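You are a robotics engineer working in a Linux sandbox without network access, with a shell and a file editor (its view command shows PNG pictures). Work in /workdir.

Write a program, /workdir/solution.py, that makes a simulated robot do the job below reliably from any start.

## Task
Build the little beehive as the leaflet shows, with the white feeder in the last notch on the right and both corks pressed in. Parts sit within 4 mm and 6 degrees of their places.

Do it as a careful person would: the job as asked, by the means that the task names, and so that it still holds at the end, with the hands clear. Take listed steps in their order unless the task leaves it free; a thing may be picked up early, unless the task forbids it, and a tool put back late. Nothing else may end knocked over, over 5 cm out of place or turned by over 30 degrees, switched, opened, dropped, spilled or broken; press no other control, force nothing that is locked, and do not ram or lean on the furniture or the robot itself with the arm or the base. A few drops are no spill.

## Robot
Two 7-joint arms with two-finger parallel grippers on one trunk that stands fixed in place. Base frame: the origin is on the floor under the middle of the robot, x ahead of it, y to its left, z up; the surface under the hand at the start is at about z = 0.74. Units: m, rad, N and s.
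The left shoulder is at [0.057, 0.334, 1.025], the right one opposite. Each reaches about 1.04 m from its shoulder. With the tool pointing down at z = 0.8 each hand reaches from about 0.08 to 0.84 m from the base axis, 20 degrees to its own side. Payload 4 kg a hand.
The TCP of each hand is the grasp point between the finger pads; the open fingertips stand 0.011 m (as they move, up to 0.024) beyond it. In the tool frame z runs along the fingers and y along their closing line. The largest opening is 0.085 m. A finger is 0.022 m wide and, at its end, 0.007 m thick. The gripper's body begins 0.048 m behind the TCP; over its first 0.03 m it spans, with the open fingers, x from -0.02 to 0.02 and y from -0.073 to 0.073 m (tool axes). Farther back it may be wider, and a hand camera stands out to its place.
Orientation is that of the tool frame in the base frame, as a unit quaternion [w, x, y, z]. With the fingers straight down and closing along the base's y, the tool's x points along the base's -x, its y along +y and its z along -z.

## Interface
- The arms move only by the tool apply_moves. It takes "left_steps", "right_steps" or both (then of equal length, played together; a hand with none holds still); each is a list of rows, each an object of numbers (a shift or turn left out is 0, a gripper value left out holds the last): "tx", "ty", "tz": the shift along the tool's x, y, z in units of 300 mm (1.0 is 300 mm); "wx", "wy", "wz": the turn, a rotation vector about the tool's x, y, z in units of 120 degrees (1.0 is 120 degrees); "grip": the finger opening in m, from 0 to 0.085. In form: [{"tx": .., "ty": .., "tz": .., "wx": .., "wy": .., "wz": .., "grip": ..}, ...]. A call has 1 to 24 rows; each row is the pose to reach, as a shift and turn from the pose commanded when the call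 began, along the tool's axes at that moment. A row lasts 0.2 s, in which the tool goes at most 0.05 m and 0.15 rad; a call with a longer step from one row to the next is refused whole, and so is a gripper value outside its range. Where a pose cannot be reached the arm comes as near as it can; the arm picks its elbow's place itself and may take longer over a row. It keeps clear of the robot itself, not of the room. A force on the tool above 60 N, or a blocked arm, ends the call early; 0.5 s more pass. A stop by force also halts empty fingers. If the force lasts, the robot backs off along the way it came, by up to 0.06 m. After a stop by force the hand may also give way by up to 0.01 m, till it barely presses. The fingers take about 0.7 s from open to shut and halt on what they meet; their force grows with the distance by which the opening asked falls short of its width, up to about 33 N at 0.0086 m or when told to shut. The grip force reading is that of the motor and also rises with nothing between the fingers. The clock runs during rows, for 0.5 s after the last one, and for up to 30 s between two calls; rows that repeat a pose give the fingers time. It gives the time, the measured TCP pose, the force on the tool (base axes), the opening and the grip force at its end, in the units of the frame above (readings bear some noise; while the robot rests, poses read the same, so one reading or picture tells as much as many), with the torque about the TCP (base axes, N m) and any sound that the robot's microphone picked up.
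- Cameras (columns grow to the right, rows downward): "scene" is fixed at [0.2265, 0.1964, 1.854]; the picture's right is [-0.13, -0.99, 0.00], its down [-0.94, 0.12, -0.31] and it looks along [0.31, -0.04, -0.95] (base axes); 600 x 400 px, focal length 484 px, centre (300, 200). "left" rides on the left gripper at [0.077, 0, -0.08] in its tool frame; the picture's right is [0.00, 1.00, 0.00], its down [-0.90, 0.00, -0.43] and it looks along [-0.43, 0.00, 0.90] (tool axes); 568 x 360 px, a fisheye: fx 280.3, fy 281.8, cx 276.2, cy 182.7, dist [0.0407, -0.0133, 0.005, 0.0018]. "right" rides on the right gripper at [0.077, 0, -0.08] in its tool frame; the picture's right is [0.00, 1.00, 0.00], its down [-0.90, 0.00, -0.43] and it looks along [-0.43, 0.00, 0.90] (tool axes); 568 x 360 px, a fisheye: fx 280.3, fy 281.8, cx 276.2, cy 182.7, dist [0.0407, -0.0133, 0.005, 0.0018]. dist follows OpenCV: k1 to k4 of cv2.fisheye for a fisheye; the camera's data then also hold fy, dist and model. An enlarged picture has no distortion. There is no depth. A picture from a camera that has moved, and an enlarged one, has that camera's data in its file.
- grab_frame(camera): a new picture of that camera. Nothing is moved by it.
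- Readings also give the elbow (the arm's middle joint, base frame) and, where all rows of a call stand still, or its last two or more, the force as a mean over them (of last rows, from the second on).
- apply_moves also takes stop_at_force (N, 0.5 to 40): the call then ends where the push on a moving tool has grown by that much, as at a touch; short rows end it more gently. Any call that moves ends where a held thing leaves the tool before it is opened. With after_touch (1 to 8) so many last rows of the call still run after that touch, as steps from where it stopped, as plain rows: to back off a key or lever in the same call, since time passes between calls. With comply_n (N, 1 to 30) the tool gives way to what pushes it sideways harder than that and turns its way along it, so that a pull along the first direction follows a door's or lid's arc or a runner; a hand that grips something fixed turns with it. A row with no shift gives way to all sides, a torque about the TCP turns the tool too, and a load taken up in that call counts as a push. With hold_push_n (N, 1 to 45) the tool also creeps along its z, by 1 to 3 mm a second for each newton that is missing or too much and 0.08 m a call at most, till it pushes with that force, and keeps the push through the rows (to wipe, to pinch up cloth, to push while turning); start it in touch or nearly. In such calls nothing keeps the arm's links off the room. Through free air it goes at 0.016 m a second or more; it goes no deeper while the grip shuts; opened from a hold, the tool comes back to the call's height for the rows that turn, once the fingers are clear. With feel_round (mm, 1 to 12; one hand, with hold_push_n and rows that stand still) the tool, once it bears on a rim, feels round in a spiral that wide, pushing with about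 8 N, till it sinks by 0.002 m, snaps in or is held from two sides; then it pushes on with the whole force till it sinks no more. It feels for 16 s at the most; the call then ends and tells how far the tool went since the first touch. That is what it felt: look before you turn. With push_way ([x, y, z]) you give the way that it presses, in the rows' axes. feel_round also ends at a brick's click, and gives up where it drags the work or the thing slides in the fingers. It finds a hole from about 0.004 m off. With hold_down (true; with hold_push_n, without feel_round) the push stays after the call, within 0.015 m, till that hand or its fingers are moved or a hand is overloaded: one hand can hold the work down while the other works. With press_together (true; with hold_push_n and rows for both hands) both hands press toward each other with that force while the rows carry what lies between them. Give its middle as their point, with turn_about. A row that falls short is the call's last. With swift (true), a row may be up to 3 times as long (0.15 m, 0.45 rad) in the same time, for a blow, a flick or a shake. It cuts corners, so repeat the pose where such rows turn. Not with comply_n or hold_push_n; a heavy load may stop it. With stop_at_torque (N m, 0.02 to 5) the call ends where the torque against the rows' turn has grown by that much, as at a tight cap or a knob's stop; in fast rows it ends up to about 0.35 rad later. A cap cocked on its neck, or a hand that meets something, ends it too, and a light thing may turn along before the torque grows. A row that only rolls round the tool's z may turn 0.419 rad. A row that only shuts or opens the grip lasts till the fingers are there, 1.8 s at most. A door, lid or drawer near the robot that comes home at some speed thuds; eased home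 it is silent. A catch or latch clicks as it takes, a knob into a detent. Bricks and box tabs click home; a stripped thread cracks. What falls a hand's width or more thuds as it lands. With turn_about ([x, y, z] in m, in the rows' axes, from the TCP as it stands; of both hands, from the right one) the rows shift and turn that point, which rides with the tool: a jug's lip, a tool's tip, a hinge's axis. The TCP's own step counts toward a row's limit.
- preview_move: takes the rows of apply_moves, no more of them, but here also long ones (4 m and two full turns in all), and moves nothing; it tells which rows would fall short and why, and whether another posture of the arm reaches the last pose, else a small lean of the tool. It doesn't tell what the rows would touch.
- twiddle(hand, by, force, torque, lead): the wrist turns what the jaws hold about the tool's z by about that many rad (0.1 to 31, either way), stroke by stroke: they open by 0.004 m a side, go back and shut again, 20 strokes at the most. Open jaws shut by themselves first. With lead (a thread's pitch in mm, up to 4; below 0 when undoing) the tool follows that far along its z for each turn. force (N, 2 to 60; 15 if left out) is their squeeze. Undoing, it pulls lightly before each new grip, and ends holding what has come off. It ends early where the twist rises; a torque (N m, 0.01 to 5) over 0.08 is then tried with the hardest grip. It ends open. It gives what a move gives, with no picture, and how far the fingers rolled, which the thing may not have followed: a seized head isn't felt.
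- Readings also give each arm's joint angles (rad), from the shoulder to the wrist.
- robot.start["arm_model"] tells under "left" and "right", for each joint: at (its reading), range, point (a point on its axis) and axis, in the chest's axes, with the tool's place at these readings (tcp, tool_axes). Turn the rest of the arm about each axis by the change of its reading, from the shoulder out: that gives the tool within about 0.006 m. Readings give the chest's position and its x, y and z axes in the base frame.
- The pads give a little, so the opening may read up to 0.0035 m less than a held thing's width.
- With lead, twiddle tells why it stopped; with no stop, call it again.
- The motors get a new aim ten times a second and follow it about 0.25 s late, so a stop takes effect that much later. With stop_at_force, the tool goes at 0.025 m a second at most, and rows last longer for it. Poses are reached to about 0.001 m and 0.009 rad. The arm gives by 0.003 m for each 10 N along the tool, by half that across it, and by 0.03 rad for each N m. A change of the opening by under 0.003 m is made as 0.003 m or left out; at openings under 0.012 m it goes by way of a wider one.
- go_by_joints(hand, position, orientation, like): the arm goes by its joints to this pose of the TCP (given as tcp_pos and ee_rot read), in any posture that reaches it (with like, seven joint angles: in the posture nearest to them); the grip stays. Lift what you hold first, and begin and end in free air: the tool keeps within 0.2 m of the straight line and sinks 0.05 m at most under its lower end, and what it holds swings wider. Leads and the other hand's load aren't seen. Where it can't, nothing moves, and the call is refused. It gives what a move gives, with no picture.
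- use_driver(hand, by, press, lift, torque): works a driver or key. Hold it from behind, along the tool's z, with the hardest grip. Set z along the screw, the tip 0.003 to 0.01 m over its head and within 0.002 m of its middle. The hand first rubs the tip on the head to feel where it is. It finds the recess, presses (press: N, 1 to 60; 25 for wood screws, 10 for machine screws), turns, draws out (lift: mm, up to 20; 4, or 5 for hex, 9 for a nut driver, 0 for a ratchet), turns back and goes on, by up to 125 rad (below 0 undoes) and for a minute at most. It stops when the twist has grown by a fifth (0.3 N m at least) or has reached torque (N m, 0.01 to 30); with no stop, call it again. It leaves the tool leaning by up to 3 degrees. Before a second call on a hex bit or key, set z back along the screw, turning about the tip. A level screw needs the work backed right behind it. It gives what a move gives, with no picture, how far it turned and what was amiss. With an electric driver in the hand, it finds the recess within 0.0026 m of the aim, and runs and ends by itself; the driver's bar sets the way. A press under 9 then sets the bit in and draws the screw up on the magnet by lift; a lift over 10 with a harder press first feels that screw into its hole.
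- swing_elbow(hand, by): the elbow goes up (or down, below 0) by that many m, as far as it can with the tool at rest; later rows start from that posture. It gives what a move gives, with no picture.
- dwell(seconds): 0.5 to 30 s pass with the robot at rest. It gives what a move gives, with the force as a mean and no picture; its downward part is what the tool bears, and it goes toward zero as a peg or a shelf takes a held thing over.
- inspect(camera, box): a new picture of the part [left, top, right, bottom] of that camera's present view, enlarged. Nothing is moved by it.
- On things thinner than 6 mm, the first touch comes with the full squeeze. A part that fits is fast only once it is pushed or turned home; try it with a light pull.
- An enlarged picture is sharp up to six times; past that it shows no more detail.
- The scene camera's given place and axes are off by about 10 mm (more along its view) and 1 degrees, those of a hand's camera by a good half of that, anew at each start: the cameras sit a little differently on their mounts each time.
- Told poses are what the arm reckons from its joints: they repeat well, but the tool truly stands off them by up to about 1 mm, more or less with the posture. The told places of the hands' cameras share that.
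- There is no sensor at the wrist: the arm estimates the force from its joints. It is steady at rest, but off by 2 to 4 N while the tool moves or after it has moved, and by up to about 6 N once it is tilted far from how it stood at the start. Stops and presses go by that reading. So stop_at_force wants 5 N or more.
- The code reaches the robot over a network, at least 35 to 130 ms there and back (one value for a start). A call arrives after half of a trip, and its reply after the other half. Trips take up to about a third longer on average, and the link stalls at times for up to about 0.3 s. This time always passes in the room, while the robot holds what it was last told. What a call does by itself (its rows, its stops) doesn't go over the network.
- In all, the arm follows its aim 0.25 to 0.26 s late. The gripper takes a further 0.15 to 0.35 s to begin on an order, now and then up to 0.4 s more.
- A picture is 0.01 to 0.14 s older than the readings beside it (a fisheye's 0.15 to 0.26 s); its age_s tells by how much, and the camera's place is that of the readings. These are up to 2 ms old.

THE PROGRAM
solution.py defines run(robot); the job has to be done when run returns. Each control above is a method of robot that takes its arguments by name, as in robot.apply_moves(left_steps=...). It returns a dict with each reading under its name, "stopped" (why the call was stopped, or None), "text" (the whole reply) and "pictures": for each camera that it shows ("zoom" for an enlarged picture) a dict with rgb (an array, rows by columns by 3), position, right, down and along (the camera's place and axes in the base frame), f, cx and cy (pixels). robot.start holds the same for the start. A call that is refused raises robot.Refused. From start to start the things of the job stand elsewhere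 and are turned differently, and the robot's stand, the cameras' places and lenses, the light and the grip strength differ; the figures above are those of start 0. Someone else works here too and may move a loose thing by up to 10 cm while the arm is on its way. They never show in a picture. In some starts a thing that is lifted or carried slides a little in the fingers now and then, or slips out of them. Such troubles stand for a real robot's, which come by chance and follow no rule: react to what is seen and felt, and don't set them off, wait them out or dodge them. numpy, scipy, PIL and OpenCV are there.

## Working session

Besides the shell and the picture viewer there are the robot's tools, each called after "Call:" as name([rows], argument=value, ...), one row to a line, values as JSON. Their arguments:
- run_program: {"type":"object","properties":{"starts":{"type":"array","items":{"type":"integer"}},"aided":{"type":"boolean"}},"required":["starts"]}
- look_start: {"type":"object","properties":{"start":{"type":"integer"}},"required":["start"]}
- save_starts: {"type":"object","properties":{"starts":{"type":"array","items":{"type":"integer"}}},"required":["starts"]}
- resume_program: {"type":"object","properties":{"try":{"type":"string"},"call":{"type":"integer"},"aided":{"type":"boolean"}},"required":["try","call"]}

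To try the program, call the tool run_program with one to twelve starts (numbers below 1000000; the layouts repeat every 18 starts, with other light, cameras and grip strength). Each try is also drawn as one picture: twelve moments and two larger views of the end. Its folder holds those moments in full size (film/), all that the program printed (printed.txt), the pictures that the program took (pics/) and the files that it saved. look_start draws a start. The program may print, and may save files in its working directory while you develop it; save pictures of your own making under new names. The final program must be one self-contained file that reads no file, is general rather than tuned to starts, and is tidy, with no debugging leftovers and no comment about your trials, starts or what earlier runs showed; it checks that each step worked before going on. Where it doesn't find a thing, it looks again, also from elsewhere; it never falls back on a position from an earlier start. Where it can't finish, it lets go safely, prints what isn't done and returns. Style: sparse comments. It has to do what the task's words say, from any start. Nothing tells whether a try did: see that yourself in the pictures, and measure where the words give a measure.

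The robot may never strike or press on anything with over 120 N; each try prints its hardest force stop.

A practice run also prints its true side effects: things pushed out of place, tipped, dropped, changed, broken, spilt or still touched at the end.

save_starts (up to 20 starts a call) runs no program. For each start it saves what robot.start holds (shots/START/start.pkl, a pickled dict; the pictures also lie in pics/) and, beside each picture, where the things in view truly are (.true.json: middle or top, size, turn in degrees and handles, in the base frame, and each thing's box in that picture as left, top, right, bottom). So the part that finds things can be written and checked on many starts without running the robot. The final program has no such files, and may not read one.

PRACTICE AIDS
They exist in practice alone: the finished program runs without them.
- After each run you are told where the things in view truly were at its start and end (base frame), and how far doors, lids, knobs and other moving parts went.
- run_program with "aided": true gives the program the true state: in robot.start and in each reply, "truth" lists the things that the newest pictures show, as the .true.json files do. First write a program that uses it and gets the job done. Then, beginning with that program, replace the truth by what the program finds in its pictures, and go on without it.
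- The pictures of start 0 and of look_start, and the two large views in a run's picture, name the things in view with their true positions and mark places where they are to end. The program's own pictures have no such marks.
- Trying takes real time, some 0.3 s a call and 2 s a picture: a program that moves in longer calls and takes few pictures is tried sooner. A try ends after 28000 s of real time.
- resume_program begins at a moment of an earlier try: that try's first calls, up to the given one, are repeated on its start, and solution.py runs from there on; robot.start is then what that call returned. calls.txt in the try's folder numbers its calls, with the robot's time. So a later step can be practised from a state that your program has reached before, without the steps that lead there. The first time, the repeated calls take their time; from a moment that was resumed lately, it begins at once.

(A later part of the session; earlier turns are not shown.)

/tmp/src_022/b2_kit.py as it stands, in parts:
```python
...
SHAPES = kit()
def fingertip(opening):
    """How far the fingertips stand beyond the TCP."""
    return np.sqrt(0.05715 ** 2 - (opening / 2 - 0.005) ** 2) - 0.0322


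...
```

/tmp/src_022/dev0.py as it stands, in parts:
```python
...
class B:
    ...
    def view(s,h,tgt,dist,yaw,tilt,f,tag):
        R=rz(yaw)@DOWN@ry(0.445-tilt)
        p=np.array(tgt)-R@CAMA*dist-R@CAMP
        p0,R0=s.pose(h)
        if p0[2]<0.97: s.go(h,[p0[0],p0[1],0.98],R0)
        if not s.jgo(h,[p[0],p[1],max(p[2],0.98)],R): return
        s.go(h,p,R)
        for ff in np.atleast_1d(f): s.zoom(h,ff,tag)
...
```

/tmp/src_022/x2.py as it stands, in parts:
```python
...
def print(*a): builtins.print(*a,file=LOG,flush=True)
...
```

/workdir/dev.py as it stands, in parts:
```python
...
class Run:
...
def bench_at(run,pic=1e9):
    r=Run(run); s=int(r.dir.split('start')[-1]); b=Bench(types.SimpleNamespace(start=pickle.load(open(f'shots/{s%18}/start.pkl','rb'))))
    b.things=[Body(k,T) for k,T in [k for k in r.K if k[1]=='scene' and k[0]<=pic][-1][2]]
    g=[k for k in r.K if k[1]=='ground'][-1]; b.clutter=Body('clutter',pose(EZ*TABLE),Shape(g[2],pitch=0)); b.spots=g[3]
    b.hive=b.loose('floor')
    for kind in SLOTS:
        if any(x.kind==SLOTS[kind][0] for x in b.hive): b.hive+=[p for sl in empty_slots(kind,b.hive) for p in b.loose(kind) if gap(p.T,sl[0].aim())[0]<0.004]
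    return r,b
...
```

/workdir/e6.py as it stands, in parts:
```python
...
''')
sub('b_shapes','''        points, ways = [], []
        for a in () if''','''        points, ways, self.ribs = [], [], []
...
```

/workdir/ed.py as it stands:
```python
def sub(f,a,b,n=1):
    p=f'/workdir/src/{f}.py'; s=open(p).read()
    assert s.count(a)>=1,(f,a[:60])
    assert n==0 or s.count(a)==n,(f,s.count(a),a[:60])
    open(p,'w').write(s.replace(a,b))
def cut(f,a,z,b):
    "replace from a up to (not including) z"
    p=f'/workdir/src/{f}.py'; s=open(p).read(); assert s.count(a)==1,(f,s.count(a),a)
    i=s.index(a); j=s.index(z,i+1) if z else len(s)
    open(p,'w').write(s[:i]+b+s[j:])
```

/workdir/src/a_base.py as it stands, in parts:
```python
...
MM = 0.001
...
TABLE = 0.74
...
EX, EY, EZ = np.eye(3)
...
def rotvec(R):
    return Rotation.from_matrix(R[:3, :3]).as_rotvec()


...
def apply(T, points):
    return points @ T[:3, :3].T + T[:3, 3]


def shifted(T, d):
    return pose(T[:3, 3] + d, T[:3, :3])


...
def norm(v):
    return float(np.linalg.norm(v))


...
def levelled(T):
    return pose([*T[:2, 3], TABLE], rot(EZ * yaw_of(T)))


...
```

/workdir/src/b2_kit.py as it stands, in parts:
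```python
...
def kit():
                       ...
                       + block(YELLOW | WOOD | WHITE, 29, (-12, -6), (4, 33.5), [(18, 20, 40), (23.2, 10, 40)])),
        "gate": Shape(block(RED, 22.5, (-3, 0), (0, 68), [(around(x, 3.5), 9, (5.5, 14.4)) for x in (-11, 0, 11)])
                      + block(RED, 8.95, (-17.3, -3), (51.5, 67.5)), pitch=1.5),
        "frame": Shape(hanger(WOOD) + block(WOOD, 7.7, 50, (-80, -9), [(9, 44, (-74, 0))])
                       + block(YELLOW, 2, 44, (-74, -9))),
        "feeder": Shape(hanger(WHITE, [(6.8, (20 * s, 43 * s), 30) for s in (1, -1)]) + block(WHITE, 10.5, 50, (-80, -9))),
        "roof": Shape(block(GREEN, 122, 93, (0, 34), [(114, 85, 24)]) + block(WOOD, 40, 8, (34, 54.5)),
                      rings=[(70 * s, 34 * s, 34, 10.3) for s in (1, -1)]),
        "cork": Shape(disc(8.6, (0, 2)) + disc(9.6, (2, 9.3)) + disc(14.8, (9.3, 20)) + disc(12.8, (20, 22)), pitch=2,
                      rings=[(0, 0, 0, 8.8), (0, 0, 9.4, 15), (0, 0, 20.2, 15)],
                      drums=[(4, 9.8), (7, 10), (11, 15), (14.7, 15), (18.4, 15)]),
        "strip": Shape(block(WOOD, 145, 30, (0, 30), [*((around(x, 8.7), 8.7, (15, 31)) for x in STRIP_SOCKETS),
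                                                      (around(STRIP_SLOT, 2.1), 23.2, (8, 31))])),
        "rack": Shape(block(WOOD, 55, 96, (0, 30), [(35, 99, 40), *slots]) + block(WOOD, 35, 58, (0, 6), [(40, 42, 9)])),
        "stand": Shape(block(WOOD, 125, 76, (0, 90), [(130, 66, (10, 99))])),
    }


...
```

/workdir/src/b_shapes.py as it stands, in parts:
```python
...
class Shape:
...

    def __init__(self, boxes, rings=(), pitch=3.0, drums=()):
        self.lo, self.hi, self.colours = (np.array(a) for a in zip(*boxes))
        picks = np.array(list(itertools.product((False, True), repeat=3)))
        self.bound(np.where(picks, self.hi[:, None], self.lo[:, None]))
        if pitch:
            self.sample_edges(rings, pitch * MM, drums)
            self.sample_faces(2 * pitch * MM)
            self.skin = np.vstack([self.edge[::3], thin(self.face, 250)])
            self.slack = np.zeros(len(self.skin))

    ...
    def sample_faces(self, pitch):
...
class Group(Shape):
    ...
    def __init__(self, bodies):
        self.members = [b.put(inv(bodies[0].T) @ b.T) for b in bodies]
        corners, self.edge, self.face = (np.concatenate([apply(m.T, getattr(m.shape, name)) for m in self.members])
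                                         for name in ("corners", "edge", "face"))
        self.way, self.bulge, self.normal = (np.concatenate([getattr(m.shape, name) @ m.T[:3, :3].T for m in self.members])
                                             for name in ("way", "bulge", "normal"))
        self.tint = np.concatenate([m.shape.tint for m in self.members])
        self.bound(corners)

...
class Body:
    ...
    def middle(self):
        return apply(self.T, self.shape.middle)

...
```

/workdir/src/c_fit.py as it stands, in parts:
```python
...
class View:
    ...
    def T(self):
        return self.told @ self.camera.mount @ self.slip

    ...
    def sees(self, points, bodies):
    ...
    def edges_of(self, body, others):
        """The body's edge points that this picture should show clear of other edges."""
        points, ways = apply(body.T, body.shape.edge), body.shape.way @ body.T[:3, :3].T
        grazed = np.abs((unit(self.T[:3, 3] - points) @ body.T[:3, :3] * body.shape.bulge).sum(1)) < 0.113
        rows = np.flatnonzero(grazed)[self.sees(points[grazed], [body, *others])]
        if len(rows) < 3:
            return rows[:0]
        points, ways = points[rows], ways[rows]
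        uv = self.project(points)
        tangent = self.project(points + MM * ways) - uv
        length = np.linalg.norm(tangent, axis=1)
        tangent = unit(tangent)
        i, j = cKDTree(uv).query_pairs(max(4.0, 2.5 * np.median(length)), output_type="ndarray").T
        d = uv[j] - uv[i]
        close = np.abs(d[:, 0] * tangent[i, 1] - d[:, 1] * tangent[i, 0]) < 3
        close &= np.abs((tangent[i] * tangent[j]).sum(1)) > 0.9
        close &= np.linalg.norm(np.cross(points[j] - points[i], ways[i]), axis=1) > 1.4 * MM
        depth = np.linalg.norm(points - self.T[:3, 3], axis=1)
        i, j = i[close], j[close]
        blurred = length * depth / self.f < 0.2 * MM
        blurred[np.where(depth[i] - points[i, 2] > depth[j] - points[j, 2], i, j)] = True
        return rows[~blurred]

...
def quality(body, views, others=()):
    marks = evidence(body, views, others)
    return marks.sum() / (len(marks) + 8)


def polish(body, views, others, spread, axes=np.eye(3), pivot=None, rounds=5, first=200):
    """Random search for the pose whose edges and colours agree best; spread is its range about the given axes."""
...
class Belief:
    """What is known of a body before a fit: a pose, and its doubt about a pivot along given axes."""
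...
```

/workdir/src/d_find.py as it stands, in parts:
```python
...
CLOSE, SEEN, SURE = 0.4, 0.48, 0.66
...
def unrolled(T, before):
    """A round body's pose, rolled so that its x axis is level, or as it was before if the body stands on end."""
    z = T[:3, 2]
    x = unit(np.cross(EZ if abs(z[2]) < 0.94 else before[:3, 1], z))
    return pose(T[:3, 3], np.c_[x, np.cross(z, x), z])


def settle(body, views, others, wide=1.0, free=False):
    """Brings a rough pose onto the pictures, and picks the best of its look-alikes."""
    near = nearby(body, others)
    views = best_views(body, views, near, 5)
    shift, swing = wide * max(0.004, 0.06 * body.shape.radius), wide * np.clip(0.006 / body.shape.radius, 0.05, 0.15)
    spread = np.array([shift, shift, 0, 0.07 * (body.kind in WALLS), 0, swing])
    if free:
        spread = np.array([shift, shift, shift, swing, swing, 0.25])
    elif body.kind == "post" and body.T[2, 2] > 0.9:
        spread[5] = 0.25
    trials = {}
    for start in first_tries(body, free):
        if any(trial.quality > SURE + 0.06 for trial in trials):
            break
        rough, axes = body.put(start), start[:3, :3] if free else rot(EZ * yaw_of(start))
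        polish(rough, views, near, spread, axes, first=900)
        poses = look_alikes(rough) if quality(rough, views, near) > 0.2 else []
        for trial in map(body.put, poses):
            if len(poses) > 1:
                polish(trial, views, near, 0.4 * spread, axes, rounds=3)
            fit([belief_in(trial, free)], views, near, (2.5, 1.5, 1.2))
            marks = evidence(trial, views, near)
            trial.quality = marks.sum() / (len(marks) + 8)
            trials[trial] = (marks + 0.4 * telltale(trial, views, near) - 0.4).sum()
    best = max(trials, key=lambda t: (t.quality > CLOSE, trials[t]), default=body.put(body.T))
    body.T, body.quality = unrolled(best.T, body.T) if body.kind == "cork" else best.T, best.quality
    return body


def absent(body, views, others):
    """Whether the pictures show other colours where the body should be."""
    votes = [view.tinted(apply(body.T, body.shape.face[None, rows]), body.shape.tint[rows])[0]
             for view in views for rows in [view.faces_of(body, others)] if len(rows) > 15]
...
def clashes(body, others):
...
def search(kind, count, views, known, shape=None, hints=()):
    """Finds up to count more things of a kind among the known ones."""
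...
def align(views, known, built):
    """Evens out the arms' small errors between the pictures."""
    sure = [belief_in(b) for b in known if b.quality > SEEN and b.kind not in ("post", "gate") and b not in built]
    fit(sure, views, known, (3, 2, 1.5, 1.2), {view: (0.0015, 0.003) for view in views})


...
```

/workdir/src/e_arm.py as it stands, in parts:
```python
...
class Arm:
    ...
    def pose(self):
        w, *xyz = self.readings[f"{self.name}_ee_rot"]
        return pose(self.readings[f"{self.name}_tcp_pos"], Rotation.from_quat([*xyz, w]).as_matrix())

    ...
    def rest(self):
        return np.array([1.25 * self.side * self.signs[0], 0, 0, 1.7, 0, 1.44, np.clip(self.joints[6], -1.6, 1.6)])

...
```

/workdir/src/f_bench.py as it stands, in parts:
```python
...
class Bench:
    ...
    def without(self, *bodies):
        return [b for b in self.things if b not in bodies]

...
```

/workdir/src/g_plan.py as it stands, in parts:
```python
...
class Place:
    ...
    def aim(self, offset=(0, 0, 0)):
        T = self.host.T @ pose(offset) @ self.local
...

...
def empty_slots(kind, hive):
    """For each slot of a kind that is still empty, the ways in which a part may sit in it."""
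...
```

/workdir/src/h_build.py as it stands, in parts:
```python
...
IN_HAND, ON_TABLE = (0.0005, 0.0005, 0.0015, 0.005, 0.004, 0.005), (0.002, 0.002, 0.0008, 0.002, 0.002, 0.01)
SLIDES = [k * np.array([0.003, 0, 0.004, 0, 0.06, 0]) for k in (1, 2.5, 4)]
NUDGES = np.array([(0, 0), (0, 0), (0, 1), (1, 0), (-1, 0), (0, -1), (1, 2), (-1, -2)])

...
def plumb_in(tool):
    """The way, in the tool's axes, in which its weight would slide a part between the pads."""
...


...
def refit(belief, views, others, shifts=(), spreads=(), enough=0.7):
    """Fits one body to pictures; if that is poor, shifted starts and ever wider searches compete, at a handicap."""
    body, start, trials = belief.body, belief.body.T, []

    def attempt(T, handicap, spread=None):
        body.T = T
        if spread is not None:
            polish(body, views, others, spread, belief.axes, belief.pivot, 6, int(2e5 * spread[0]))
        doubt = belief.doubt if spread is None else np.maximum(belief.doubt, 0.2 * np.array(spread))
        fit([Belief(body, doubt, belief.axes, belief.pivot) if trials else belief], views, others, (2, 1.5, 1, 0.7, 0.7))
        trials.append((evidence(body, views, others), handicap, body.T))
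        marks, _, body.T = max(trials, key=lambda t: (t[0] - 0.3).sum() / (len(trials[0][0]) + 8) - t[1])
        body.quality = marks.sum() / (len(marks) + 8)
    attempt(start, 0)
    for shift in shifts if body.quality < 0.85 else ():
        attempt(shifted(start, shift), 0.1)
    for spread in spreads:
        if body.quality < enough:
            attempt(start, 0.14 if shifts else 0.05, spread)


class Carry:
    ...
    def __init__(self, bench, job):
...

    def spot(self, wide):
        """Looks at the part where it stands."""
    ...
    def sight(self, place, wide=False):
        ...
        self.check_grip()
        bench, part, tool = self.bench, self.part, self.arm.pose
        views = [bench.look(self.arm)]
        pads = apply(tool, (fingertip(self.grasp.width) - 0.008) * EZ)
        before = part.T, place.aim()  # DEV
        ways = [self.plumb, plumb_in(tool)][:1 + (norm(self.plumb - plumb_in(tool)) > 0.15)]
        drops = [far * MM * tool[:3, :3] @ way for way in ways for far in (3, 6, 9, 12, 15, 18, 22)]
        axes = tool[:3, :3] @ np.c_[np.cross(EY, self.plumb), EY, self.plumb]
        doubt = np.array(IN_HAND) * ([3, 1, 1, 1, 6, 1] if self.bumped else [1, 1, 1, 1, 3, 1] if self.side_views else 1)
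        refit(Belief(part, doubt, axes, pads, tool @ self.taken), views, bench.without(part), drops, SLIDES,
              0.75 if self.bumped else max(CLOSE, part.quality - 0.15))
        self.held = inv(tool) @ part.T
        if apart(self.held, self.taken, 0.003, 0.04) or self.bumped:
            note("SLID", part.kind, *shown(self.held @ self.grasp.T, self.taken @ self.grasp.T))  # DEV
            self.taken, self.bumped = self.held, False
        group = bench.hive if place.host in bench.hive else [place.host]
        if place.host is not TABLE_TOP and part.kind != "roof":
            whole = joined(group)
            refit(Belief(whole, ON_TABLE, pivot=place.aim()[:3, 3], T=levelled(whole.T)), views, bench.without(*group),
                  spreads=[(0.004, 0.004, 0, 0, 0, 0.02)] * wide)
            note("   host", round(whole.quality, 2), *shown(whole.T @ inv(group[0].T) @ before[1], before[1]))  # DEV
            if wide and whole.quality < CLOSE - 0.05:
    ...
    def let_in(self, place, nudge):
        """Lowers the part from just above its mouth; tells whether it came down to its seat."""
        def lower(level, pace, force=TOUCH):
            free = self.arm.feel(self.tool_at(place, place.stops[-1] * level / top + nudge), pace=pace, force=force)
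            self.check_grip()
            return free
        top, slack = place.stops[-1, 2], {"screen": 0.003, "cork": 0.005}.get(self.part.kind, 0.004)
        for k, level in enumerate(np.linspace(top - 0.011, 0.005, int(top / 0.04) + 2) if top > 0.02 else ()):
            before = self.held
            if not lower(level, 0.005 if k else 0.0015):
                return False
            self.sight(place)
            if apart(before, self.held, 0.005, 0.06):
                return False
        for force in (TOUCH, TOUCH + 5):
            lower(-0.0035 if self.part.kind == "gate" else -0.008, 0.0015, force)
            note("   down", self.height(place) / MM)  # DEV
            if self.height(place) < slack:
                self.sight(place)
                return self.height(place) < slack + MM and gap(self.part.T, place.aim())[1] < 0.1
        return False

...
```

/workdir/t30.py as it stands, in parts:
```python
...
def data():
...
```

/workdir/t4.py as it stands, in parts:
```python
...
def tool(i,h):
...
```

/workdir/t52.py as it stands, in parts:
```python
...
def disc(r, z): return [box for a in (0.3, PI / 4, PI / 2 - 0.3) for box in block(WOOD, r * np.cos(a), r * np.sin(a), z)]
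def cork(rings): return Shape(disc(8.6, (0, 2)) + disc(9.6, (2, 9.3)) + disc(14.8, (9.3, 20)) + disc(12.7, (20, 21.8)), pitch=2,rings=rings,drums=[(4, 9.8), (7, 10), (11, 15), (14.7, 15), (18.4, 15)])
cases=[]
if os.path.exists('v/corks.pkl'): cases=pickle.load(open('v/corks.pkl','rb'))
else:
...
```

View /workdir/v/m.png

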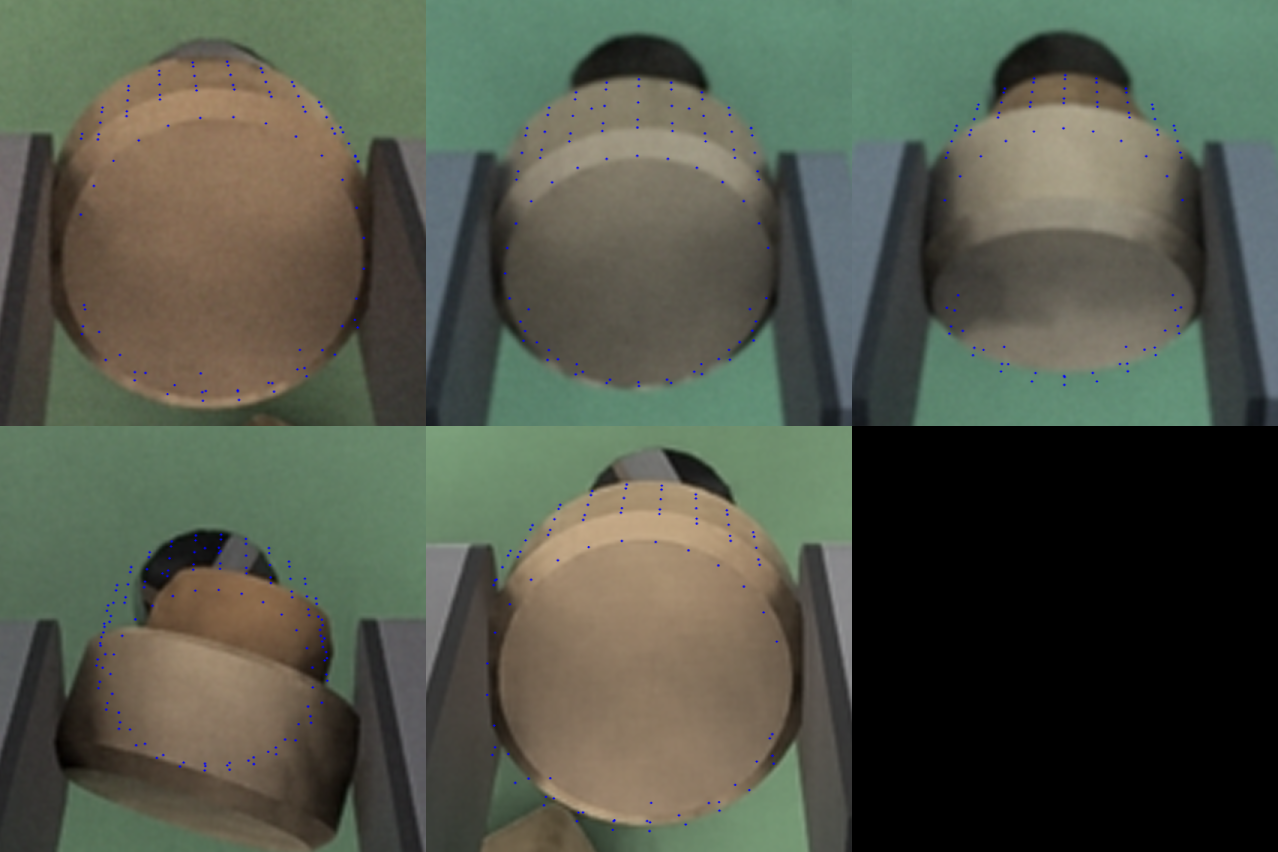

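```bash
cd /workdir && grep -A3 "pic 294" runs/018_start6/log.txt | cut -c1-100; cat > t53.py <<'E'
from t52 import *
m=cork([(0,0,0,8.8),(0,0,9.4,15),(0,0,20,15),(0,0,21.9,13.1)]); ims=[]
for n,i,vs,s0,s1,held,taken in cases:
    v=vs[2]; tool=v.tool; B=[Body(k,T) for k,T in s1]; c=min((b for b in B if b.kind=='cork'),key=lambda b:norm(b.middle-tool[:3,3])); O=[b for b in B if b is not c]
    pl=plumb_in(tool); axes=tool[:3,:3]@np.c_[np.cross(EY,pl),EY,pl]; piv=apply(tool,(fingertip(.03)-.008)*EZ); out=[]
    T0=tool@taken
    if n=='023_start27': T0=shifted(T0,.0032*EZ)
    for sp in(None,(.001,.001,.001,0,.03,0),(.0015,.001,.003,0,.25,0)):
        b=Body('cork',T0,m)
        if sp: polish(b,[v],O,sp,axes,piv,6,900)
        refit(Belief(b,(.001,.001,.0015,.005,.05,.005),axes,piv),[v],O)
        out.append((b.quality,f"{b.quality:.2f} {axes.T@(b.middle-apply(T0,m.middle))*1000} {np.degrees(axes.T@rotvec(b.T@inv(T0)))[1]:5.1f}".ljust(34),b))
    o=sorted(out,key=lambda x:-x[0])
    print(n[:3],n[9:],i,*[x[1] for x in out])
E
timeout 580 python3 t53.py
```

```text
   #929 pic 294
   host 0.71 [-1.   0.2  0. ] [-0.  0. -0.]
   held 0.34 [-0.  -0.3 -0.2] [-0.  -0.1 -0. ] off [ 0.9 -0.  39. ] [ 0.2 -0.2 -0. ]
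   #930 1523s/2194 r move stop_at_f=7.0 [539.6 -57.4 940.5] F [0.6 1.5 0.8] o 0.03
022 10 220 0.65 [-0.26  0.5  -0.48]   0.9     0.65 [-0.    0.58 -1.48]   0.9     0.51 [ 1.18  0.28 -7.79] -12.6    
022 10 227 0.69 [-0.17  0.39 -0.46]   0.8     0.71 [ 0.24  0.48 -1.34]   1.3     0.60 [ 0.8   0.3  -4.18] -14.0    
022 15 210 0.72 [-0.27  0.49 -0.71]   0.6     0.71 [-0.01  0.55 -1.32]   0.8     0.61 [ 0.86  0.53 -4.13] -12.8    
022 15 219 0.67 [ 0.66 -0.33 -0.12]   0.8     0.67 [ 0.91 -0.41 -0.32]   0.9     0.68 [ 1.43 -0.45 -0.77]   1.1    
022 16 235 0.77 [ 0.37 -0.27 -0.45]   0.7     0.77 [ 0.78 -0.33 -0.77]   0.8     0.77 [ 0.53 -0.29 -0.58]   0.8    
022 16 242 0.71 [-0.07 -0.12 -0.39]   0.9     0.72 [ 0.21 -0.16 -1.17]   1.2     0.69 [ 0.36 -0.2  -1.59]   1.3    
022 17 209 0.73 [ 0.25  0.52 -0.82]   0.7     0.72 [ 0.6   0.58 -1.77]   0.9     0.62 [ 1.59  0.74 -5.04] -11.7    
022 17 216 0.71 [ 0.3  -0.82 -1.22]   1.0     0.74 [ 1.54 -0.94 -2.41]   1.0     0.74 [ 1.49 -0.94 -2.37]   1.1    
022 2 221 0.74 [ 0.39 -0.43 -0.16]   0.9     0.72 [ 0.63 -0.47 -0.72]   1.1     0.73 [ 0.51 -0.47 -0.35]   1.2    
022 2 228 0.72 [ 0.42 -0.37 -0.29]   0.7     0.72 [ 1.09 -0.4  -1.22]   1.0     0.72 [ 0.92 -0.39 -0.83]   1.2    
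022 5 223 0.63 [ 0.16 -0.32 -0.31]   0.4     0.62 [ 0.54 -0.42 -1.31]   0.4     0.58 [ 1.39 -0.65 -4.3 ] -13.2    
022 5 230 0.76 [-0.26  0.4  -0.81]   0.6     0.76 [-0.    0.42 -1.47]   0.8     0.63 [ 0.9   0.49 -4.72] -12.1    
022 7 200 0.71 [-0.17  0.6   0.15]   0.8     0.68 [ 0.06  0.64 -0.5 ]   1.1     0.68 [ 0.58  0.29 -4.01] -11.6    
022 7 207 0.67 [ 0.6   0.3  -0.84]   0.8     0.71 [ 1.62  0.4  -1.85]   0.8     0.71 [ 1.7   0.39 -1.92]   0.8    
022 8 24 0.67 [-0.41 -0.35 -0.9 ]  -0.1     0.70 [ 0.52 -0.42 -2.5 ]   0.3     0.70 [ 0.65 -0.42 -2.71]   0.4    
022 8 289 0.70 [ 0.64  0.36 -0.16]   1.0     0.71 [ 1.08  0.4  -0.57]   1.2     0.71 [ 1.17  0.4  -0.65]   1.2    
022 8 298 0.47 [ 0.43  0.25 -0.09]   1.4     0.71 [0.48 0.69 0.31]   7.1        0.72 [ 0.77  0.72 -0.16]   8.0    
023 21 250 0.70 [ 0.27  0.11 -0.83]   0.8     0.71 [ 0.57  0.11 -1.1 ]   1.1     0.69 [ 0.16  0.16 -0.72]   0.9    
023 27 315 0.52 [ 0.66 -0.37 -0.66]  -0.6     0.62 [ 1.63 -1.02 -2.77]   0.6     0.65 [ 1.42 -1.06 -0.74]   1.9    
023 30 331 0.42 [ 0.15 -0.02 -1.21]   0.1     0.67 [ 0.34  0.19 -1.03]   7.7     0.74 [ 1.83  0.28 -3.63]  10.1    
023 30 340 0.38 [-0.1   0.07 -0.  ]  -0.5     0.32 [-0.45 -0.09  0.07]  -4.8     0.37 [-1.86  0.06 -2.84] -25.6    
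023 31 227 0.62 [ 0.05  0.35 -1.84]   0.7     0.66 [ 1.23  0.45 -2.96]   1.1     0.65 [ 1.23  0.44 -2.96]   1.2    
018 0 221 0.74 [-0.22  0.41 -0.92]   0.2     0.73 [-0.01  0.43 -1.52]   0.3     0.62 [ 0.86  0.43 -4.31] -10.9    
018 0 228 0.68 [ 0.23 -0.03  0.01]   0.4     0.69 [ 0.71  0.01 -0.32]   0.6     0.69 [ 0.44 -0.03 -0.13]   0.5    
018 10 216 0.68 [-0.48  0.64 -0.18]   0.8     0.69 [-0.28  0.69 -0.59]   1.1     0.60 [ 0.93  0.72 -4.48] -12.9    
018 10 245 0.29 [-0.15  0.07 -0.36]  -0.2     0.27 [-4.8  -0.29 -1.04]  -1.1     0.30 [-4.17  0.02 -3.05]   0.1    
018 11 211 0.71 [ 0.45 -0.35  0.18]   0.4     0.70 [ 0.74 -0.43 -0.42]   0.7     0.62 [ 1.57 -0.73 -3.34] -10.8    
018 11 221 0.66 [ 0.64  0.63 -0.58]   0.7     0.72 [ 1.98  0.76 -1.73]   1.2     0.72 [ 1.98  0.76 -1.73]   1.2    
018 12 231 0.60 [ 0.32 -0.81 -1.15]   0.6     0.62 [ 1.28 -1.02 -1.97]   1.0     0.62 [ 1.17 -1.   -1.88]   1.0    
018 12 240 0.65 [ 0.35  0.78 -0.43]   0.8     0.68 [ 0.9   0.86 -1.01]   0.7     0.67 [ 1.09  0.87 -1.18]   0.8    
018 13 226 0.69 [0.82 0.42 0.03]   0.9        0.67 [ 1.27  0.49 -1.05]   1.1     0.67 [ 1.52  0.53 -1.53]   1.5    
018 13 236 0.60 [ 0.12 -0.6   0.03]   0.2     0.62 [ 0.35 -0.76 -0.16]   0.7     0.62 [ 0.14 -0.75  0.03]   0.6    
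018 6 24 0.70 [-0.37  0.62 -0.63]   0.1     0.70 [-0.07  0.72 -1.09]   0.2     0.70 [-0.05  0.73 -1.14]   0.2    
018 6 287 0.70 [-0.4   0.62 -0.25]   1.0     0.72 [-0.25  0.69 -0.6 ]   1.3     0.64 [ 0.52  0.99 -3.27] -10.2    
018 6 294 0.56 [ 0.18  0.94 -0.62]   0.2     0.73 [0.14 1.56 0.63]   1.2        0.73 [0.15 1.55 0.71]   1.4       
```

```bash
cd /workdir && cat t35.py; cat > t54.py <<'E'
# spot() on recorded cork approaches, model variants
from t52 import *
m=cork([(0,0,0,8.8),(0,0,9.4,15),(0,0,20,15),(0,0,21.9,13.1)]); ims=[]
for n,i,vs,s0,s1,held,taken in cases[int(sys.argv[1]):22:2]:
  for v in vs[:2]:
    B=[Body(k,T) for k,T in s0]; c=min((b for b in B if b.kind=='cork'),key=lambda b:norm(b.middle-v.tool[:3,3])); O=[b for b in B if b is not c]
    T0=pose(np.r_[c.middle[:2],TABLE if c.middle[2]<.8 else c.T[2,3]]); out=[]
    for sh in(SHAPES['cork'],m):
        for free in(False,True):
            b=settle(Body('cork',T0,sh),[v],O,.7,free)
            out.append(f"{b.quality:.2f} {((b.middle-apply(T0,sh.middle))*1000).round(1)} {np.degrees(np.arccos(b.T[2,2])):3.0f}".ljust(28))
    print(n[:3],n[9:],i,*out)
E
(timeout 580 python3 t54.py 0 > /tmp/a0 & timeout 580 python3 t54.py 1 > /tmp/a1; wait; cat /tmp/a0 /tmp/a1)
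```

```text
exec(open('dev.py').read())
exec(open('t30.py').read().split('ims=[]; D={}')[1].split('for run,V,K in data')[0])
for run,V,K in data():
    print(run,end=' '); search('cork',2,V[:22],[k for k in K if k.kind!='cork'])
022 10 220 0.78 [ 0.2 -0.2  0.1]   0    0.77 [-0.7  0.1 -0.9]   6    0.85 [ 0.1 -0.2  0.1]   0    0.85 [-0.5 -0.7  0.5]   5   
022 10 220 0.69 [-0.2  0.   0.2]   0    0.78 [-1.5 -0.2 -0.2]  10    0.84 [-0.2  0.1  0.1]   0    0.85 [-1.1 -0.2 -0.3]   5   
022 15 210 0.76 [-0.  -0.   0.2]   0    0.77 [-1.2  0.5  0.4]   9    0.82 [-0.1  0.   0.2]   0    0.83 [-0.3 -0.1  1.2]   2   
022 15 210 0.81 [-0.1  0.   0.1]   0    0.75 [-1.8 -0.4 -0.8]  11    0.84 [-0.1 -0.   0.2]   0    0.75 [-1.4 -0.2 -0.5]   8   
022 16 235 0.80 [0.1 0.2 0.1]   0       0.79 [-0.4 -0.7  1.3]   1    0.76 [0.2 0.3 0.4]   0       0.81 [-0.7 -1.5  2.8]   1   
022 16 235 0.76 [0.2 0.4 0.4]   0       0.74 [-0.4 -0.7  1.6]   0    0.76 [0.3 0.6 0.4]   0       0.78 [-0.7 -1.3  2.3]   1   
022 17 209 0.78 [0.2 0.2 0.2]   0       0.78 [-1.  -0.   0.5]   9    0.85 [0.1 0.2 0.1]   0       0.77 [-0.6  0.7  3.3]   7   
022 17 209 0.76 [-0.   0.   0.3]   0    0.75 [-1.5 -0.2 -0.4]  10    0.78 [-0.1 -0.   0.3]   0    0.66 [-0.3  0.5  3.8]   5   
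022 2 221 0.76 [0.1 0.  0.2]   0       0.76 [-1.6 -0.7  1. ]  14    0.83 [0.1 0.  0.1]   0       0.82 [-0.3  0.6  1.6]   5   
022 2 221 0.74 [-0.1 -0.1  0.3]   0    0.75 [-1.5 -1.  -0.5]  10    0.78 [-0.2 -0.1  0.3]   0    0.71 [0.6 0.  5.2]  10      
022 5 223 0.76 [ 0.1 -0.3  0.2]   0    0.77 [-1.3  0.3  1.2]  12    0.82 [ 0.  -0.2  0.1]   0    0.67 [ 1.  -1.3 11.8]   6   
022 5 223 0.78 [-0.1  0.1  0.2]   0    0.73 [-2.   1.  -1.1]  12    0.79 [-0.2  0.1  0.2]   0    0.68 [-1.6  1.1  0.5]  13   
022 7 200 0.77 [ 0.3 -0.2  0.2]   0    0.74 [-0.8 -1.4 -3.7]  17    0.85 [ 0.3 -0.2  0.1]   0    0.86 [-0.3 -0.5  0.8]   4   
022 7 200 0.69 [-0.1  0.   0.3]   0    0.75 [-1.5 -0.7  0.4]  12    0.84 [-0.2  0.   0.3]   0    0.83 [ 0.3 -0.1  1.4]   2   
022 8 24 0.76 [ 0.2 -0.1  0. ]   0    0.64 [ 0.4 -5.5  2.4]  43    0.73 [ 0.2 -0.2  0.2]   0    0.78 [ 0.1 -2.6  0.5]  12   
022 8 24 0.77 [-0.  -0.2  0.1]   0    0.77 [-0.1 -0.2  0.2]   1    0.75 [-0.  -0.4  0.3]   0    0.68 [ 0.1 -1.9 -0.2]   6   
022 8 298 0.78 [0.5 0.7 0.1]   0       0.78 [-0.8  1.   0.6]  10    0.84 [0.5 0.6 0. ]   0       0.77 [-0.5  1.5  3. ]   8   
022 8 298 0.74 [0.4 1.1 0.3]   0       0.78 [-0.3 -0.2  0.7]  11    0.82 [0.4 1.  0.2]   0       0.81 [0.1 0.4 0.5]   5      
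023 27 315 0.77 [ 0.1 -0.1  0.2]   0    0.77 [0.5 0.5 0.6]   6       0.86 [ 0.1 -0.1  0.2]   0    0.87 [ 0.1 -0.   0.9]   1   
023 27 315 0.72 [0.1 0.1 0.3]   0       0.74 [0.8 1.1 0.5]  10       0.81 [0.1 0.2 0.4]   0       0.84 [-0.2  0.6  1.1]   4   
023 30 340 0.53 [0.4 0.1 0.2]   0       0.67 [-0.2  0.9  4.4]  13    0.41 [-2.   0.3 -0. ]   0    0.69 [1.5 0.1 5.3]  22      
023 30 340 0.47 [ 0.4 -0.  -0.1]   0    0.56 [-1.5  0.2 -2.2]  12    0.34 [-2.5  0.3  0.1]   0    0.69 [ 1.5 -0.3  2.8]  23   
022 10 227 0.74 [-0.2 -0.2  0.2]   0    0.75 [0.1 0.1 0.4]   4       0.82 [-0.1 -0.2  0.1]   0    0.79 [ 0.3 -0.1  1.3]   3   
022 10 227 0.79 [0.1 0.  0.3]   0       0.74 [ 1.6  1.3 -0.7]  11    0.85 [0.2 0.1 0.3]   0       0.79 [ 1.3  1.  -0.1]   8   
022 15 219 0.82 [0.  0.3 0.2]   0       0.83 [-0.6  0.3  1.1]   0    0.75 [0.1 0.3 0.4]   0       0.78 [-1.7  0.3  3.2]   0   
022 15 219 0.81 [ 0.3 -0.   0.4]   0    0.78 [-0.6 -0.   1.5]   0    0.76 [ 0.5 -0.   0.4]   0    0.79 [-2.  -0.1  3.2]   1   
022 16 242 0.77 [ 0.1 -0.1  0.2]   0    0.79 [-0.2 -1.3  1.4]  10    0.83 [ 0.  -0.1  0.1]   0    0.81 [-0.9  1.   1.7]   9   
022 16 242 0.75 [0.  0.  0.3]   0       0.74 [-1.4 -0.1  0.1]   9    0.83 [-0.  -0.   0.2]   0    0.73 [-1.  -0.6  1.9]   8   
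022 17 216 0.77 [-0.5  0.5  0.2]   0    0.78 [0.3 0.1 1.3]   1       0.78 [-0.7  0.5  0.3]   0    0.79 [ 0.8 -0.2  2.8]   1   
022 17 216 0.78 [-0.1  0.   0.1]   0    0.78 [ 0.7 -0.5  1.3]   0    0.76 [-0.2  0.1  0.2]   0    0.77 [ 1.  -0.6  1.8]   1   
022 2 228 0.76 [0.1 0.3 0.2]   0       0.77 [-0.4 -0.   1.8]   1    0.61 [0.2 0.3 0.3]   0       0.54 [1.5 0.9 4.2]  14      
022 2 228 0.76 [0.3 0.1 0.4]   0       0.78 [-0.5 -0.2  2. ]   0    0.64 [0.4 0.2 0.4]   0       0.57 [-1.5 -0.7  6.4]  13   
022 5 230 0.77 [ 0.  -0.2  0.2]   0    0.63 [-3.   0.2 -1.8]  38    0.84 [-0.  -0.2  0.2]   0    0.86 [-0.9  0.   1.2]   6   
022 5 230 0.74 [-0.1  0.1  0.3]   0    0.75 [-1.5  0.7 -0.4]   9    0.79 [-0.2  0.1  0.3]   0    0.83 [-1.2  0.3  0.1]   6   
022 7 207 0.79 [0.5 0.6 0.3]   0       0.80 [-0.4 -0.9  2.6]   1    0.75 [0.6 0.7 0.4]   0       0.82 [-0.8 -1.6  4.1]   1   
022 7 207 0.77 [0.2 0.4 0.4]   0       0.80 [-0.4 -0.7  1.8]   0    0.80 [0.3 0.5 0.5]   0       0.82 [-0.6 -1.1  2.5]   1   
022 8 289 0.82 [0.1 0.2 0. ]   0       0.81 [-0.  -0.1  0.4]   1    0.70 [0.1 0.2 0.3]   0       0.71 [-1.3 -2.1  4.5]   2   
022 8 289 0.81 [0.1 0.1 0.3]   0       0.79 [-0.2 -0.4  1. ]   0    0.75 [0.1 0.2 0.4]   0       0.78 [-0.6 -1.2  2.3]   1   
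023 21 250 0.80 [ 0.3 -0.2  0.2]   0    0.81 [-0.2  0.2  1.2]   1    0.76 [ 0.4 -0.3  0.4]   0    0.78 [-1.2  0.7  3.2]   0   
023 21 250 0.79 [ 0.4 -0.2  0.4]   0    0.80 [-0.7  0.5  1.9]   1    0.76 [ 0.6 -0.3  0.5]   0    0.81 [-1.1  0.7  2.7]   1   
023 30 331 0.76 [1.9 0.3 0.2]   0       0.77 [ 0.5  0.7 -0.3]  10    0.80 [1.7 0.3 0.2]   0       0.78 [1.4 1.  1.6]   5      
023 30 331 0.73 [1.6 0.4 0.2]   0       0.73 [ 0.3  0.2 -0.5]   8    0.76 [1.4 0.4 0.2]   0       0.81 [ 0.7  0.3 -0.1]   4   
023 31 227 0.82 [0.  0.2 0.1]   0       0.83 [0.  0.7 0.7]   0       0.78 [-0.   0.1  0.4]   0    0.82 [0.  2.3 3.4]   1      
023 31 227 0.79 [0.  0.3 0.4]   0       0.81 [0.  1.4 1.6]   0       0.77 [-0.   0.2  0.5]   0    0.80 [-0.1  2.1  2.6]   1   
```

```bash
cd /workdir && cat > t55.py <<'E'
from t52 import *
old=SHAPES['cork']; m=cork([(0,0,0,8.8),(0,0,9.4,15),(0,0,20,15),(0,0,21.9,13.1)])
for d in sorted(glob.glob('runs/02[23]_*'))[int(sys.argv[1])::2]:
    r=Run(d[5:]); V=[r.view(i) for i in range(22)]; K=[Body(k,T) for k,T in [k for k in r.K if k[1]=='scene'][0][2]]
    for b in K: b.quality=.7
    K=[k for k in K if k.kind!='cork']; align(V,K,[]); print(d)
    for sh in(old,m):
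        SHAPES['cork']=sh; search('cork',2,V,K)
E
(timeout 580 python3 t55.py 0 > /tmp/a0 & timeout 580 python3 t55.py 1 > /tmp/a1; wait; cat /tmp/a0 /tmp/a1 | sed 's/search cork//' | paste - - -)
```

```text
runs/022_start0	 [0.83, 0.83]	 [0.62, 0.45, 0.29, 0.28, 0.3, 0.65, 0.53, 0.41, 0.39, 0.41, 0.34, 0.25]
runs/022_start14	 [0.87, 0.83]	 [0.66, 0.57, 0.33, 0.32, 0.34, 0.28, 0.67, 0.6, 0.35, 0.44, 0.46, 0.34, 0.35]
runs/022_start16	 [0.91, 0.87]	 [0.79, 0.53, 0.37, 0.36, 0.3, 0.41, 0.6, 0.38, 0.4, 0.28]
runs/022_start2	 [0.91, 0.87]	 [0.67, 0.51, 0.32, 0.36, 0.31, 0.22, 0.52, 0.38, 0.41, 0.43, 0.25]
runs/022_start7	 [0.91, 0.87]	 [0.66, 0.56, 0.36, 0.25, 0.3, 0.39, 0.27, 0.64, 0.68, 0.38, 0.46, 0.41, 0.41, 0.39]
runs/023_start19	 [0.88, 0.86]	 [0.57, 0.57, 0.32, 0.32, 0.56, 0.61, 0.39, 0.4, 0.47, 0.23, 0.25]
runs/023_start22	 [0.9, 0.89]	 [0.77, 0.7]
runs/023_start27	 [0.86, 0.9]	 [0.69, 0.56, 0.33, 0.27, 0.25, 0.39, 0.55, 0.33, 0.38, 0.29, 0.35]
runs/023_start30	 [0.84, 0.88]	 [0.58, 0.55, 0.31, 0.33, 0.31, 0.53, 0.54, 0.38, 0.38, 0.28, 0.29, 0.39]
runs/022_start10	 [0.88, 0.87]	 [0.6, 0.67, 0.29, 0.22, 0.35, 0.54, 0.51, 0.34, 0.41]
runs/022_start15	 [0.89, 0.76]	 [0.71, 0.5, 0.32, 0.21, 0.33, 0.23, 0.6, 0.39, 0.41, 0.46, 0.43]
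runs/022_start17	 [0.93, 0.89]	 [0.51, 0.46, 0.26, 0.32, 0.29, 0.32, 0.57, 0.67, 0.38, 0.39, 0.47, 0.27, 0.43]
runs/022_start5	 [0.9, 0.9]	 [0.61, 0.64, 0.34, 0.29, 0.35, 0.35, 0.65, 0.63, 0.35, 0.39, 0.32, 0.41, 0.42]
runs/022_start8	 [0.87, 0.89]	 [0.65, 0.61, 0.34, 0.38, 0.22, 0.31, 0.66, 0.64, 0.34, 0.28, 0.42, 0.41]
runs/023_start21	 [0.9, 0.88]	 [0.72, 0.51, 0.33, 0.36, 0.31, 0.37, 0.55, 0.37, 0.33, 0.49, 0.38]
runs/023_start24	 [0.91, 0.88]	 [0.68, 0.53, 0.35, 0.26, 0.23, 0.42, 0.54, 0.43, 0.42, 0.32, 0.25]
runs/023_start29	 [0.92, 0.89]	 [0.61, 0.47, 0.36, 0.28, 0.2, 0.56, 0.63, 0.41, 0.35, 0.45, 0.36]
runs/023_start31	 [0.92, 0.9]	 [0.63, 0.68, 0.3, 0.33, 0.35, 0.56, 0.37, 0.47, 0.22]
```

```bash
cd /workdir && python3 - <<'E'
from ed import *
sub('b_shapes','def __init__(self, boxes, rings=(), pitch=3.0, drums=()):','def __init__(self, boxes, rings=(), pitch=3.0, drums=(), faint_above=np.inf):')
sub('b_shapes','''            self.sample_faces(2 * pitch * MM)
''','''            self.sample_faces(2 * pitch * MM)
            self.faint = self.edge[:, 2] > faint_above * MM
''')
sub('b_shapes','''        self.tint = np.concatenate([m.shape.tint for m in self.members])
''','''        self.tint, self.faint = (np.concatenate([getattr(m.shape, name) for m in self.members]) for name in ("tint", "faint"))
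''')
sub('c_fit','''        rows = np.flatnonzero(grazed)[self.sees(points[grazed], [body, *others])]
''','''        if norm(self.T[:3, 3] - body.middle) > 0.25:
            grazed &= ~body.shape.faint
        rows = np.flatnonzero(grazed)[self.sees(points[grazed], [body, *others])]
''')
sub('b2_kit','''disc(12.8, (20, 22)), pitch=2,
                      rings=[(0, 0, 0, 8.8), (0, 0, 9.4, 15), (0, 0, 20.2, 15)],
''','''disc(12.7, (20, 21.8)), pitch=2,
                      rings=[(0, 0, 0, 8.8), (0, 0, 9.4, 15), (0, 0, 20.1, 15), (0, 0, 21.9, 13.1)], faint_above=21,
''')
sub('d_find','''    body.T, body.quality = unrolled(best.T, body.T) if body.kind == "cork" else best.T, best.quality
    return body
''','''    body.T, body.quality = unrolled(best.T, body.T) if body.kind == "cork" else best.T, best.quality
    if free and body.kind == "cork" and body.T[2, 2] > 0.75 and body.bottom < TABLE + 0.012:
        # On the table, a cork cannot stay slightly tilted.
        body.T = levelled(pose(body.middle, body.T[:3, :3]))
        return settle(body, views, others, 0.6)
    return body
''')
sub('h_build','''{"screen": 0.003, "cork": 0.005}.get(self.part.kind, 0.004)''','''0.003 if self.part.kind == "screen" else 0.004''')
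sub('h_build','''        doubt = np.array(IN_HAND) * ([3, 1, 1, 1, 6, 1] if self.bumped else [1, 1, 1, 1, 3, 1] if self.side_views else 1)
        refit(Belief(part, doubt, axes, pads, tool @ self.taken), views, bench.without(part), drops, SLIDES,
              0.75 if self.bumped else max(CLOSE, part.quality - 0.15))
''','''        doubt = np.array(IN_HAND) * ([3, 1, 1, 1, 6, 1] if self.bumped else [1, 1, 1, 1, 3, 1] if self.side_views else 1)
        slides, enough = SLIDES, 0.75 if self.bumped else max(CLOSE, part.quality - 0.15)
        if part.kind == "cork":
            doubt, slides, enough = np.maximum(doubt, (0, 0.001, 0, 0, 0.02, 0)), ROLLS, max(enough, 0.62)
        refit(Belief(part, doubt, axes, pads, tool @ self.taken), views, bench.without(part), drops, slides, enough)
''')
sub('h_build','''NUDGES =''','''ROLLS = [(0.001, 0.001, 0.001, 0, 0.04, 0), (0.002, 0.001, 0.002, 0, 0.15, 0), (0.003, 0.001, 0.004, 0, 0.3, 0)]
NUDGES =''')
sub('h_build','''6, int(2e5 * spread[0]))''','''6, max(600, int(2e5 * spread[0])))''')
E
cat > t56.py <<'E'
from t52 import *
for n,i,vs,s0,s1,held,taken in cases:
    v=vs[2]; tool=v.tool; B=[Body(k,T) for k,T in s1]; c=min((b for b in B if b.kind=='cork'),key=lambda b:norm(b.middle-tool[:3,3])); O=[b for b in B if b is not c]
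    pl=plumb_in(tool); axes=tool[:3,:3]@np.c_[np.cross(EY,pl),EY,pl]; piv=apply(tool,(fingertip(.03)-.008)*EZ); out=[]
    T0=tool@taken
    if n=='023_start27': T0=shifted(T0,.0032*EZ)
    for d in(0,.005):
        b=Body('cork',shifted(T0,-d*axes[:,2]))
        refit(Belief(b,(.0005,.001,.0015,.005,.02,.005),axes,piv),[v],O,[f*MM*axes[:,2] for f in(3,6,9,12)],ROLLS,.62)
        out.append(f"{b.quality:.2f} {(axes.T@(b.T[:3,3]-T0[:3,3])*1000).round(1)} {np.degrees(axes.T@rotvec(b.T@inv(T0)))[1]:5.1f}".ljust(34))
    print(n[:3],n[9:],i,*out)
E
timeout 500 python3 t56.py
```

```text
022 10 220 0.66 [-0.2  0.5 -0.6]   0.3        0.61 [ 0.4  0.5 -4.2]  -0.0       
022 10 227 0.69 [-0.1  0.4 -0.6]   0.3        0.66 [ 0.5  0.1 -3.6]  -0.0       
022 15 210 0.72 [-0.2  0.5 -0.8]   0.2        0.69 [ 0.4  0.3 -3.6]   0.0       
022 15 219 0.65 [ 0.3 -0.3  0.2]   0.3        0.66 [ 0.4 -0.3 -0. ]   0.3       
022 16 235 0.74 [ 0.2 -0.2 -0.3]   0.3        0.76 [ 0.3 -0.2 -0.4]   0.4       
022 16 242 0.71 [-0.  -0.1 -0.4]   0.3        0.63 [ 0.5 -0.1 -3.8]   0.0       
022 17 209 0.74 [ 0.2  0.5 -0.7]   0.2        0.67 [ 0.6  0.3 -3.5]  -0.2       
022 17 216 0.69 [ 0.2 -0.8 -1.1]   0.5        0.71 [ 0.4 -0.8 -1.4]   0.4       
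022 2 221 0.74 [ 0.3 -0.4  0. ]   0.3        0.74 [ 0.2 -0.4  0.3]   0.3       
022 2 228 0.70 [ 0.2 -0.4 -0. ]   0.2        0.72 [ 0.1 -0.4  0.2]   0.2       
022 5 223 0.63 [ 0.1 -0.3 -0.2]   0.1        0.59 [ 0.6 -0.3 -3.3]  -0.0       
022 5 230 0.75 [-0.2  0.4 -0.9]   0.2        0.68 [ 0.4  0.4 -4.1]  -0.0       
022 7 200 0.71 [-0.1  0.6  0.1]   0.3        0.61 [ 0.5  0.3 -3.9]  -0.1       
022 7 207 0.65 [ 0.3  0.3 -0.6]   0.3        0.68 [ 0.4  0.3 -0.9]   0.0       
022 8 24 0.66 [-0.2 -0.4 -1.1]   0.0        0.70 [ 0.3 -0.3 -2.6]  -0.1       
022 8 289 0.68 [0.3 0.4 0.1]   0.5           0.68 [ 0.4  0.3 -0.1]   0.4       
022 8 298 0.70 [ 1.7  0.7 -0.1]   6.6        0.70 [ 1.8  0.8 -1.3]   6.0       
023 21 250 0.68 [ 0.1  0.1 -0.7]   0.3        0.68 [ 0.3  0.1 -0.9]   0.4       
023 27 315 0.62 [ 0.3 -1.6 -3.5]  -9.6        0.60 [ 0.3 -0.8  1.1]  -0.0       
023 30 331 0.66 [ 1.7  0.2 -1.5]   6.9        0.71 [ 2.9  0.3 -3.5]   8.2       
023 30 340 0.37 [-0.1  0.1 -0. ]  -0.1        0.35 [-0.2  0.   0.5]  -0.2       
023 31 227 0.62 [ 0.1  0.4 -1.9]   0.2        0.64 [ 0.2  0.4 -2.2]   0.2       
018 0 221 0.74 [-0.2  0.4 -1. ]   0.1        0.65 [ 0.4  0.2 -4. ]  -0.1       
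018 0 228 0.68 [ 0.1 -0.   0.1]   0.1        0.68 [ 0.  -0.   0.2]   0.1       
018 10 216 0.66 [-0.3  0.6 -0.4]   0.3        0.59 [ 0.4  0.4 -3.7]  -0.0       
018 10 245 0.28 [-0.1  0.1 -0.3]  -0.1        0.28 [ 0.4  0.2 -4.6]   0.3       
018 11 211 0.71 [ 0.3 -0.3  0.4]   0.2        0.71 [ 0.2 -0.3  0.7]   0.1       
018 11 221 0.65 [ 0.3  0.6 -0.3]   0.2        0.66 [ 0.4  0.6 -0.6]   0.2       
018 12 231 0.60 [ 0.1 -0.8 -1. ]   0.2        0.62 [ 0.3 -0.8 -1.2]   0.2       
018 12 240 0.64 [ 0.2  0.8 -0.3]   0.2        0.66 [ 0.3  0.8 -0.6]   0.1       
018 13 226 0.67 [0.5 0.4 0.6]   0.2           0.67 [0.4 0.4 1. ]   0.2          
018 13 236 0.59 [ 0.1 -0.6  0.1]   0.0        0.60 [ 0.3 -0.6 -0.2]   0.3       
018 6 24 0.70 [-0.2  0.6 -0.9]   0.1        0.71 [ 0.1  0.6 -1.3]   0.1       
018 6 287 0.69 [-0.3  0.6 -0.4]   0.4        0.61 [ 0.4  0.6 -3.9]   0.1       
018 6 294 0.73 [0.4 1.6 0.6]   1.1           0.65 [-0.7  1.8 -2.3]  -9.6       
```

```bash
cd /workdir && python3 - <<'E'
from ed import *
sub('h_build','attempt(start, 0.14 if shifts else 0.05, spread)','attempt(start, 0.14 if shifts and spread[0] > MM else 0.05, spread)')
sub('h_build','ROLLS = [(0.001, 0.001, 0.001, 0, 0.04, 0)','ROLLS = [(0.0007, 0.0012, 0.001, 0, 0.02, 0)')
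E
timeout 500 python3 t56.py | grep -E "298|023|294|231"; cat > t57.py <<'E'
from dev import *
r,b=bench_at('023_start27',290); V=[r.view(i) for i in range(284,289)]
sl=empty_slots('cork',b.hive); print([x.kind for x in b.hive][-3:],len(sl))
for s in sl:
    c=Body('cork',s[0].rest('cork')); print(clashes(c,b.things),quality(c,V,b.things)); settle(c,V,b.things,.6); print(c.quality,clashes(c,b.things),(c.T[:3,3]-s[0].aim()[:3,3])*1000)
E
timeout 200 python3 t57.py
```

```text
022 8 298 0.66 [0.4 0.8 0.1]   3.6           0.73 [2.1 0.7 0.2]   7.8          
023 21 250 0.68 [ 0.1  0.1 -0.7]   0.3        0.68 [ 0.3  0.1 -0.9]   0.4       
023 27 315 0.61 [ 1.9 -0.9 -2.8]   0.9        0.59 [ 1.6 -0.7 -2.5]   0.2       
023 30 331 0.73 [ 3.2  0.2 -3.2]   9.4        0.74 [ 3.8  0.3 -3.9]  10.1       
023 30 340 0.37 [-0.1  0.1 -0. ]  -0.1        0.39 [-0.3 -0.4 -0.6]  -1.7       
023 31 227 0.62 [ 0.1  0.4 -1.9]   0.2        0.64 [ 0.2  0.4 -2.2]   0.2       
018 12 231 0.60 [ 0.1 -0.8 -1. ]   0.2        0.62 [ 0.3 -0.8 -1.2]   0.2       
018 6 294 0.73 [0.3 1.6 0.6]   1.0           0.63 [ 1.1  2.  -2. ]   1.1       
['frame', 'feeder', 'roof'] 2
True 0.5162693745285297
0.7567052029887601 True [0.8  0.77 1.05]
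True 0.00395788969545859
0.0 True [0. 0. 0.]
```

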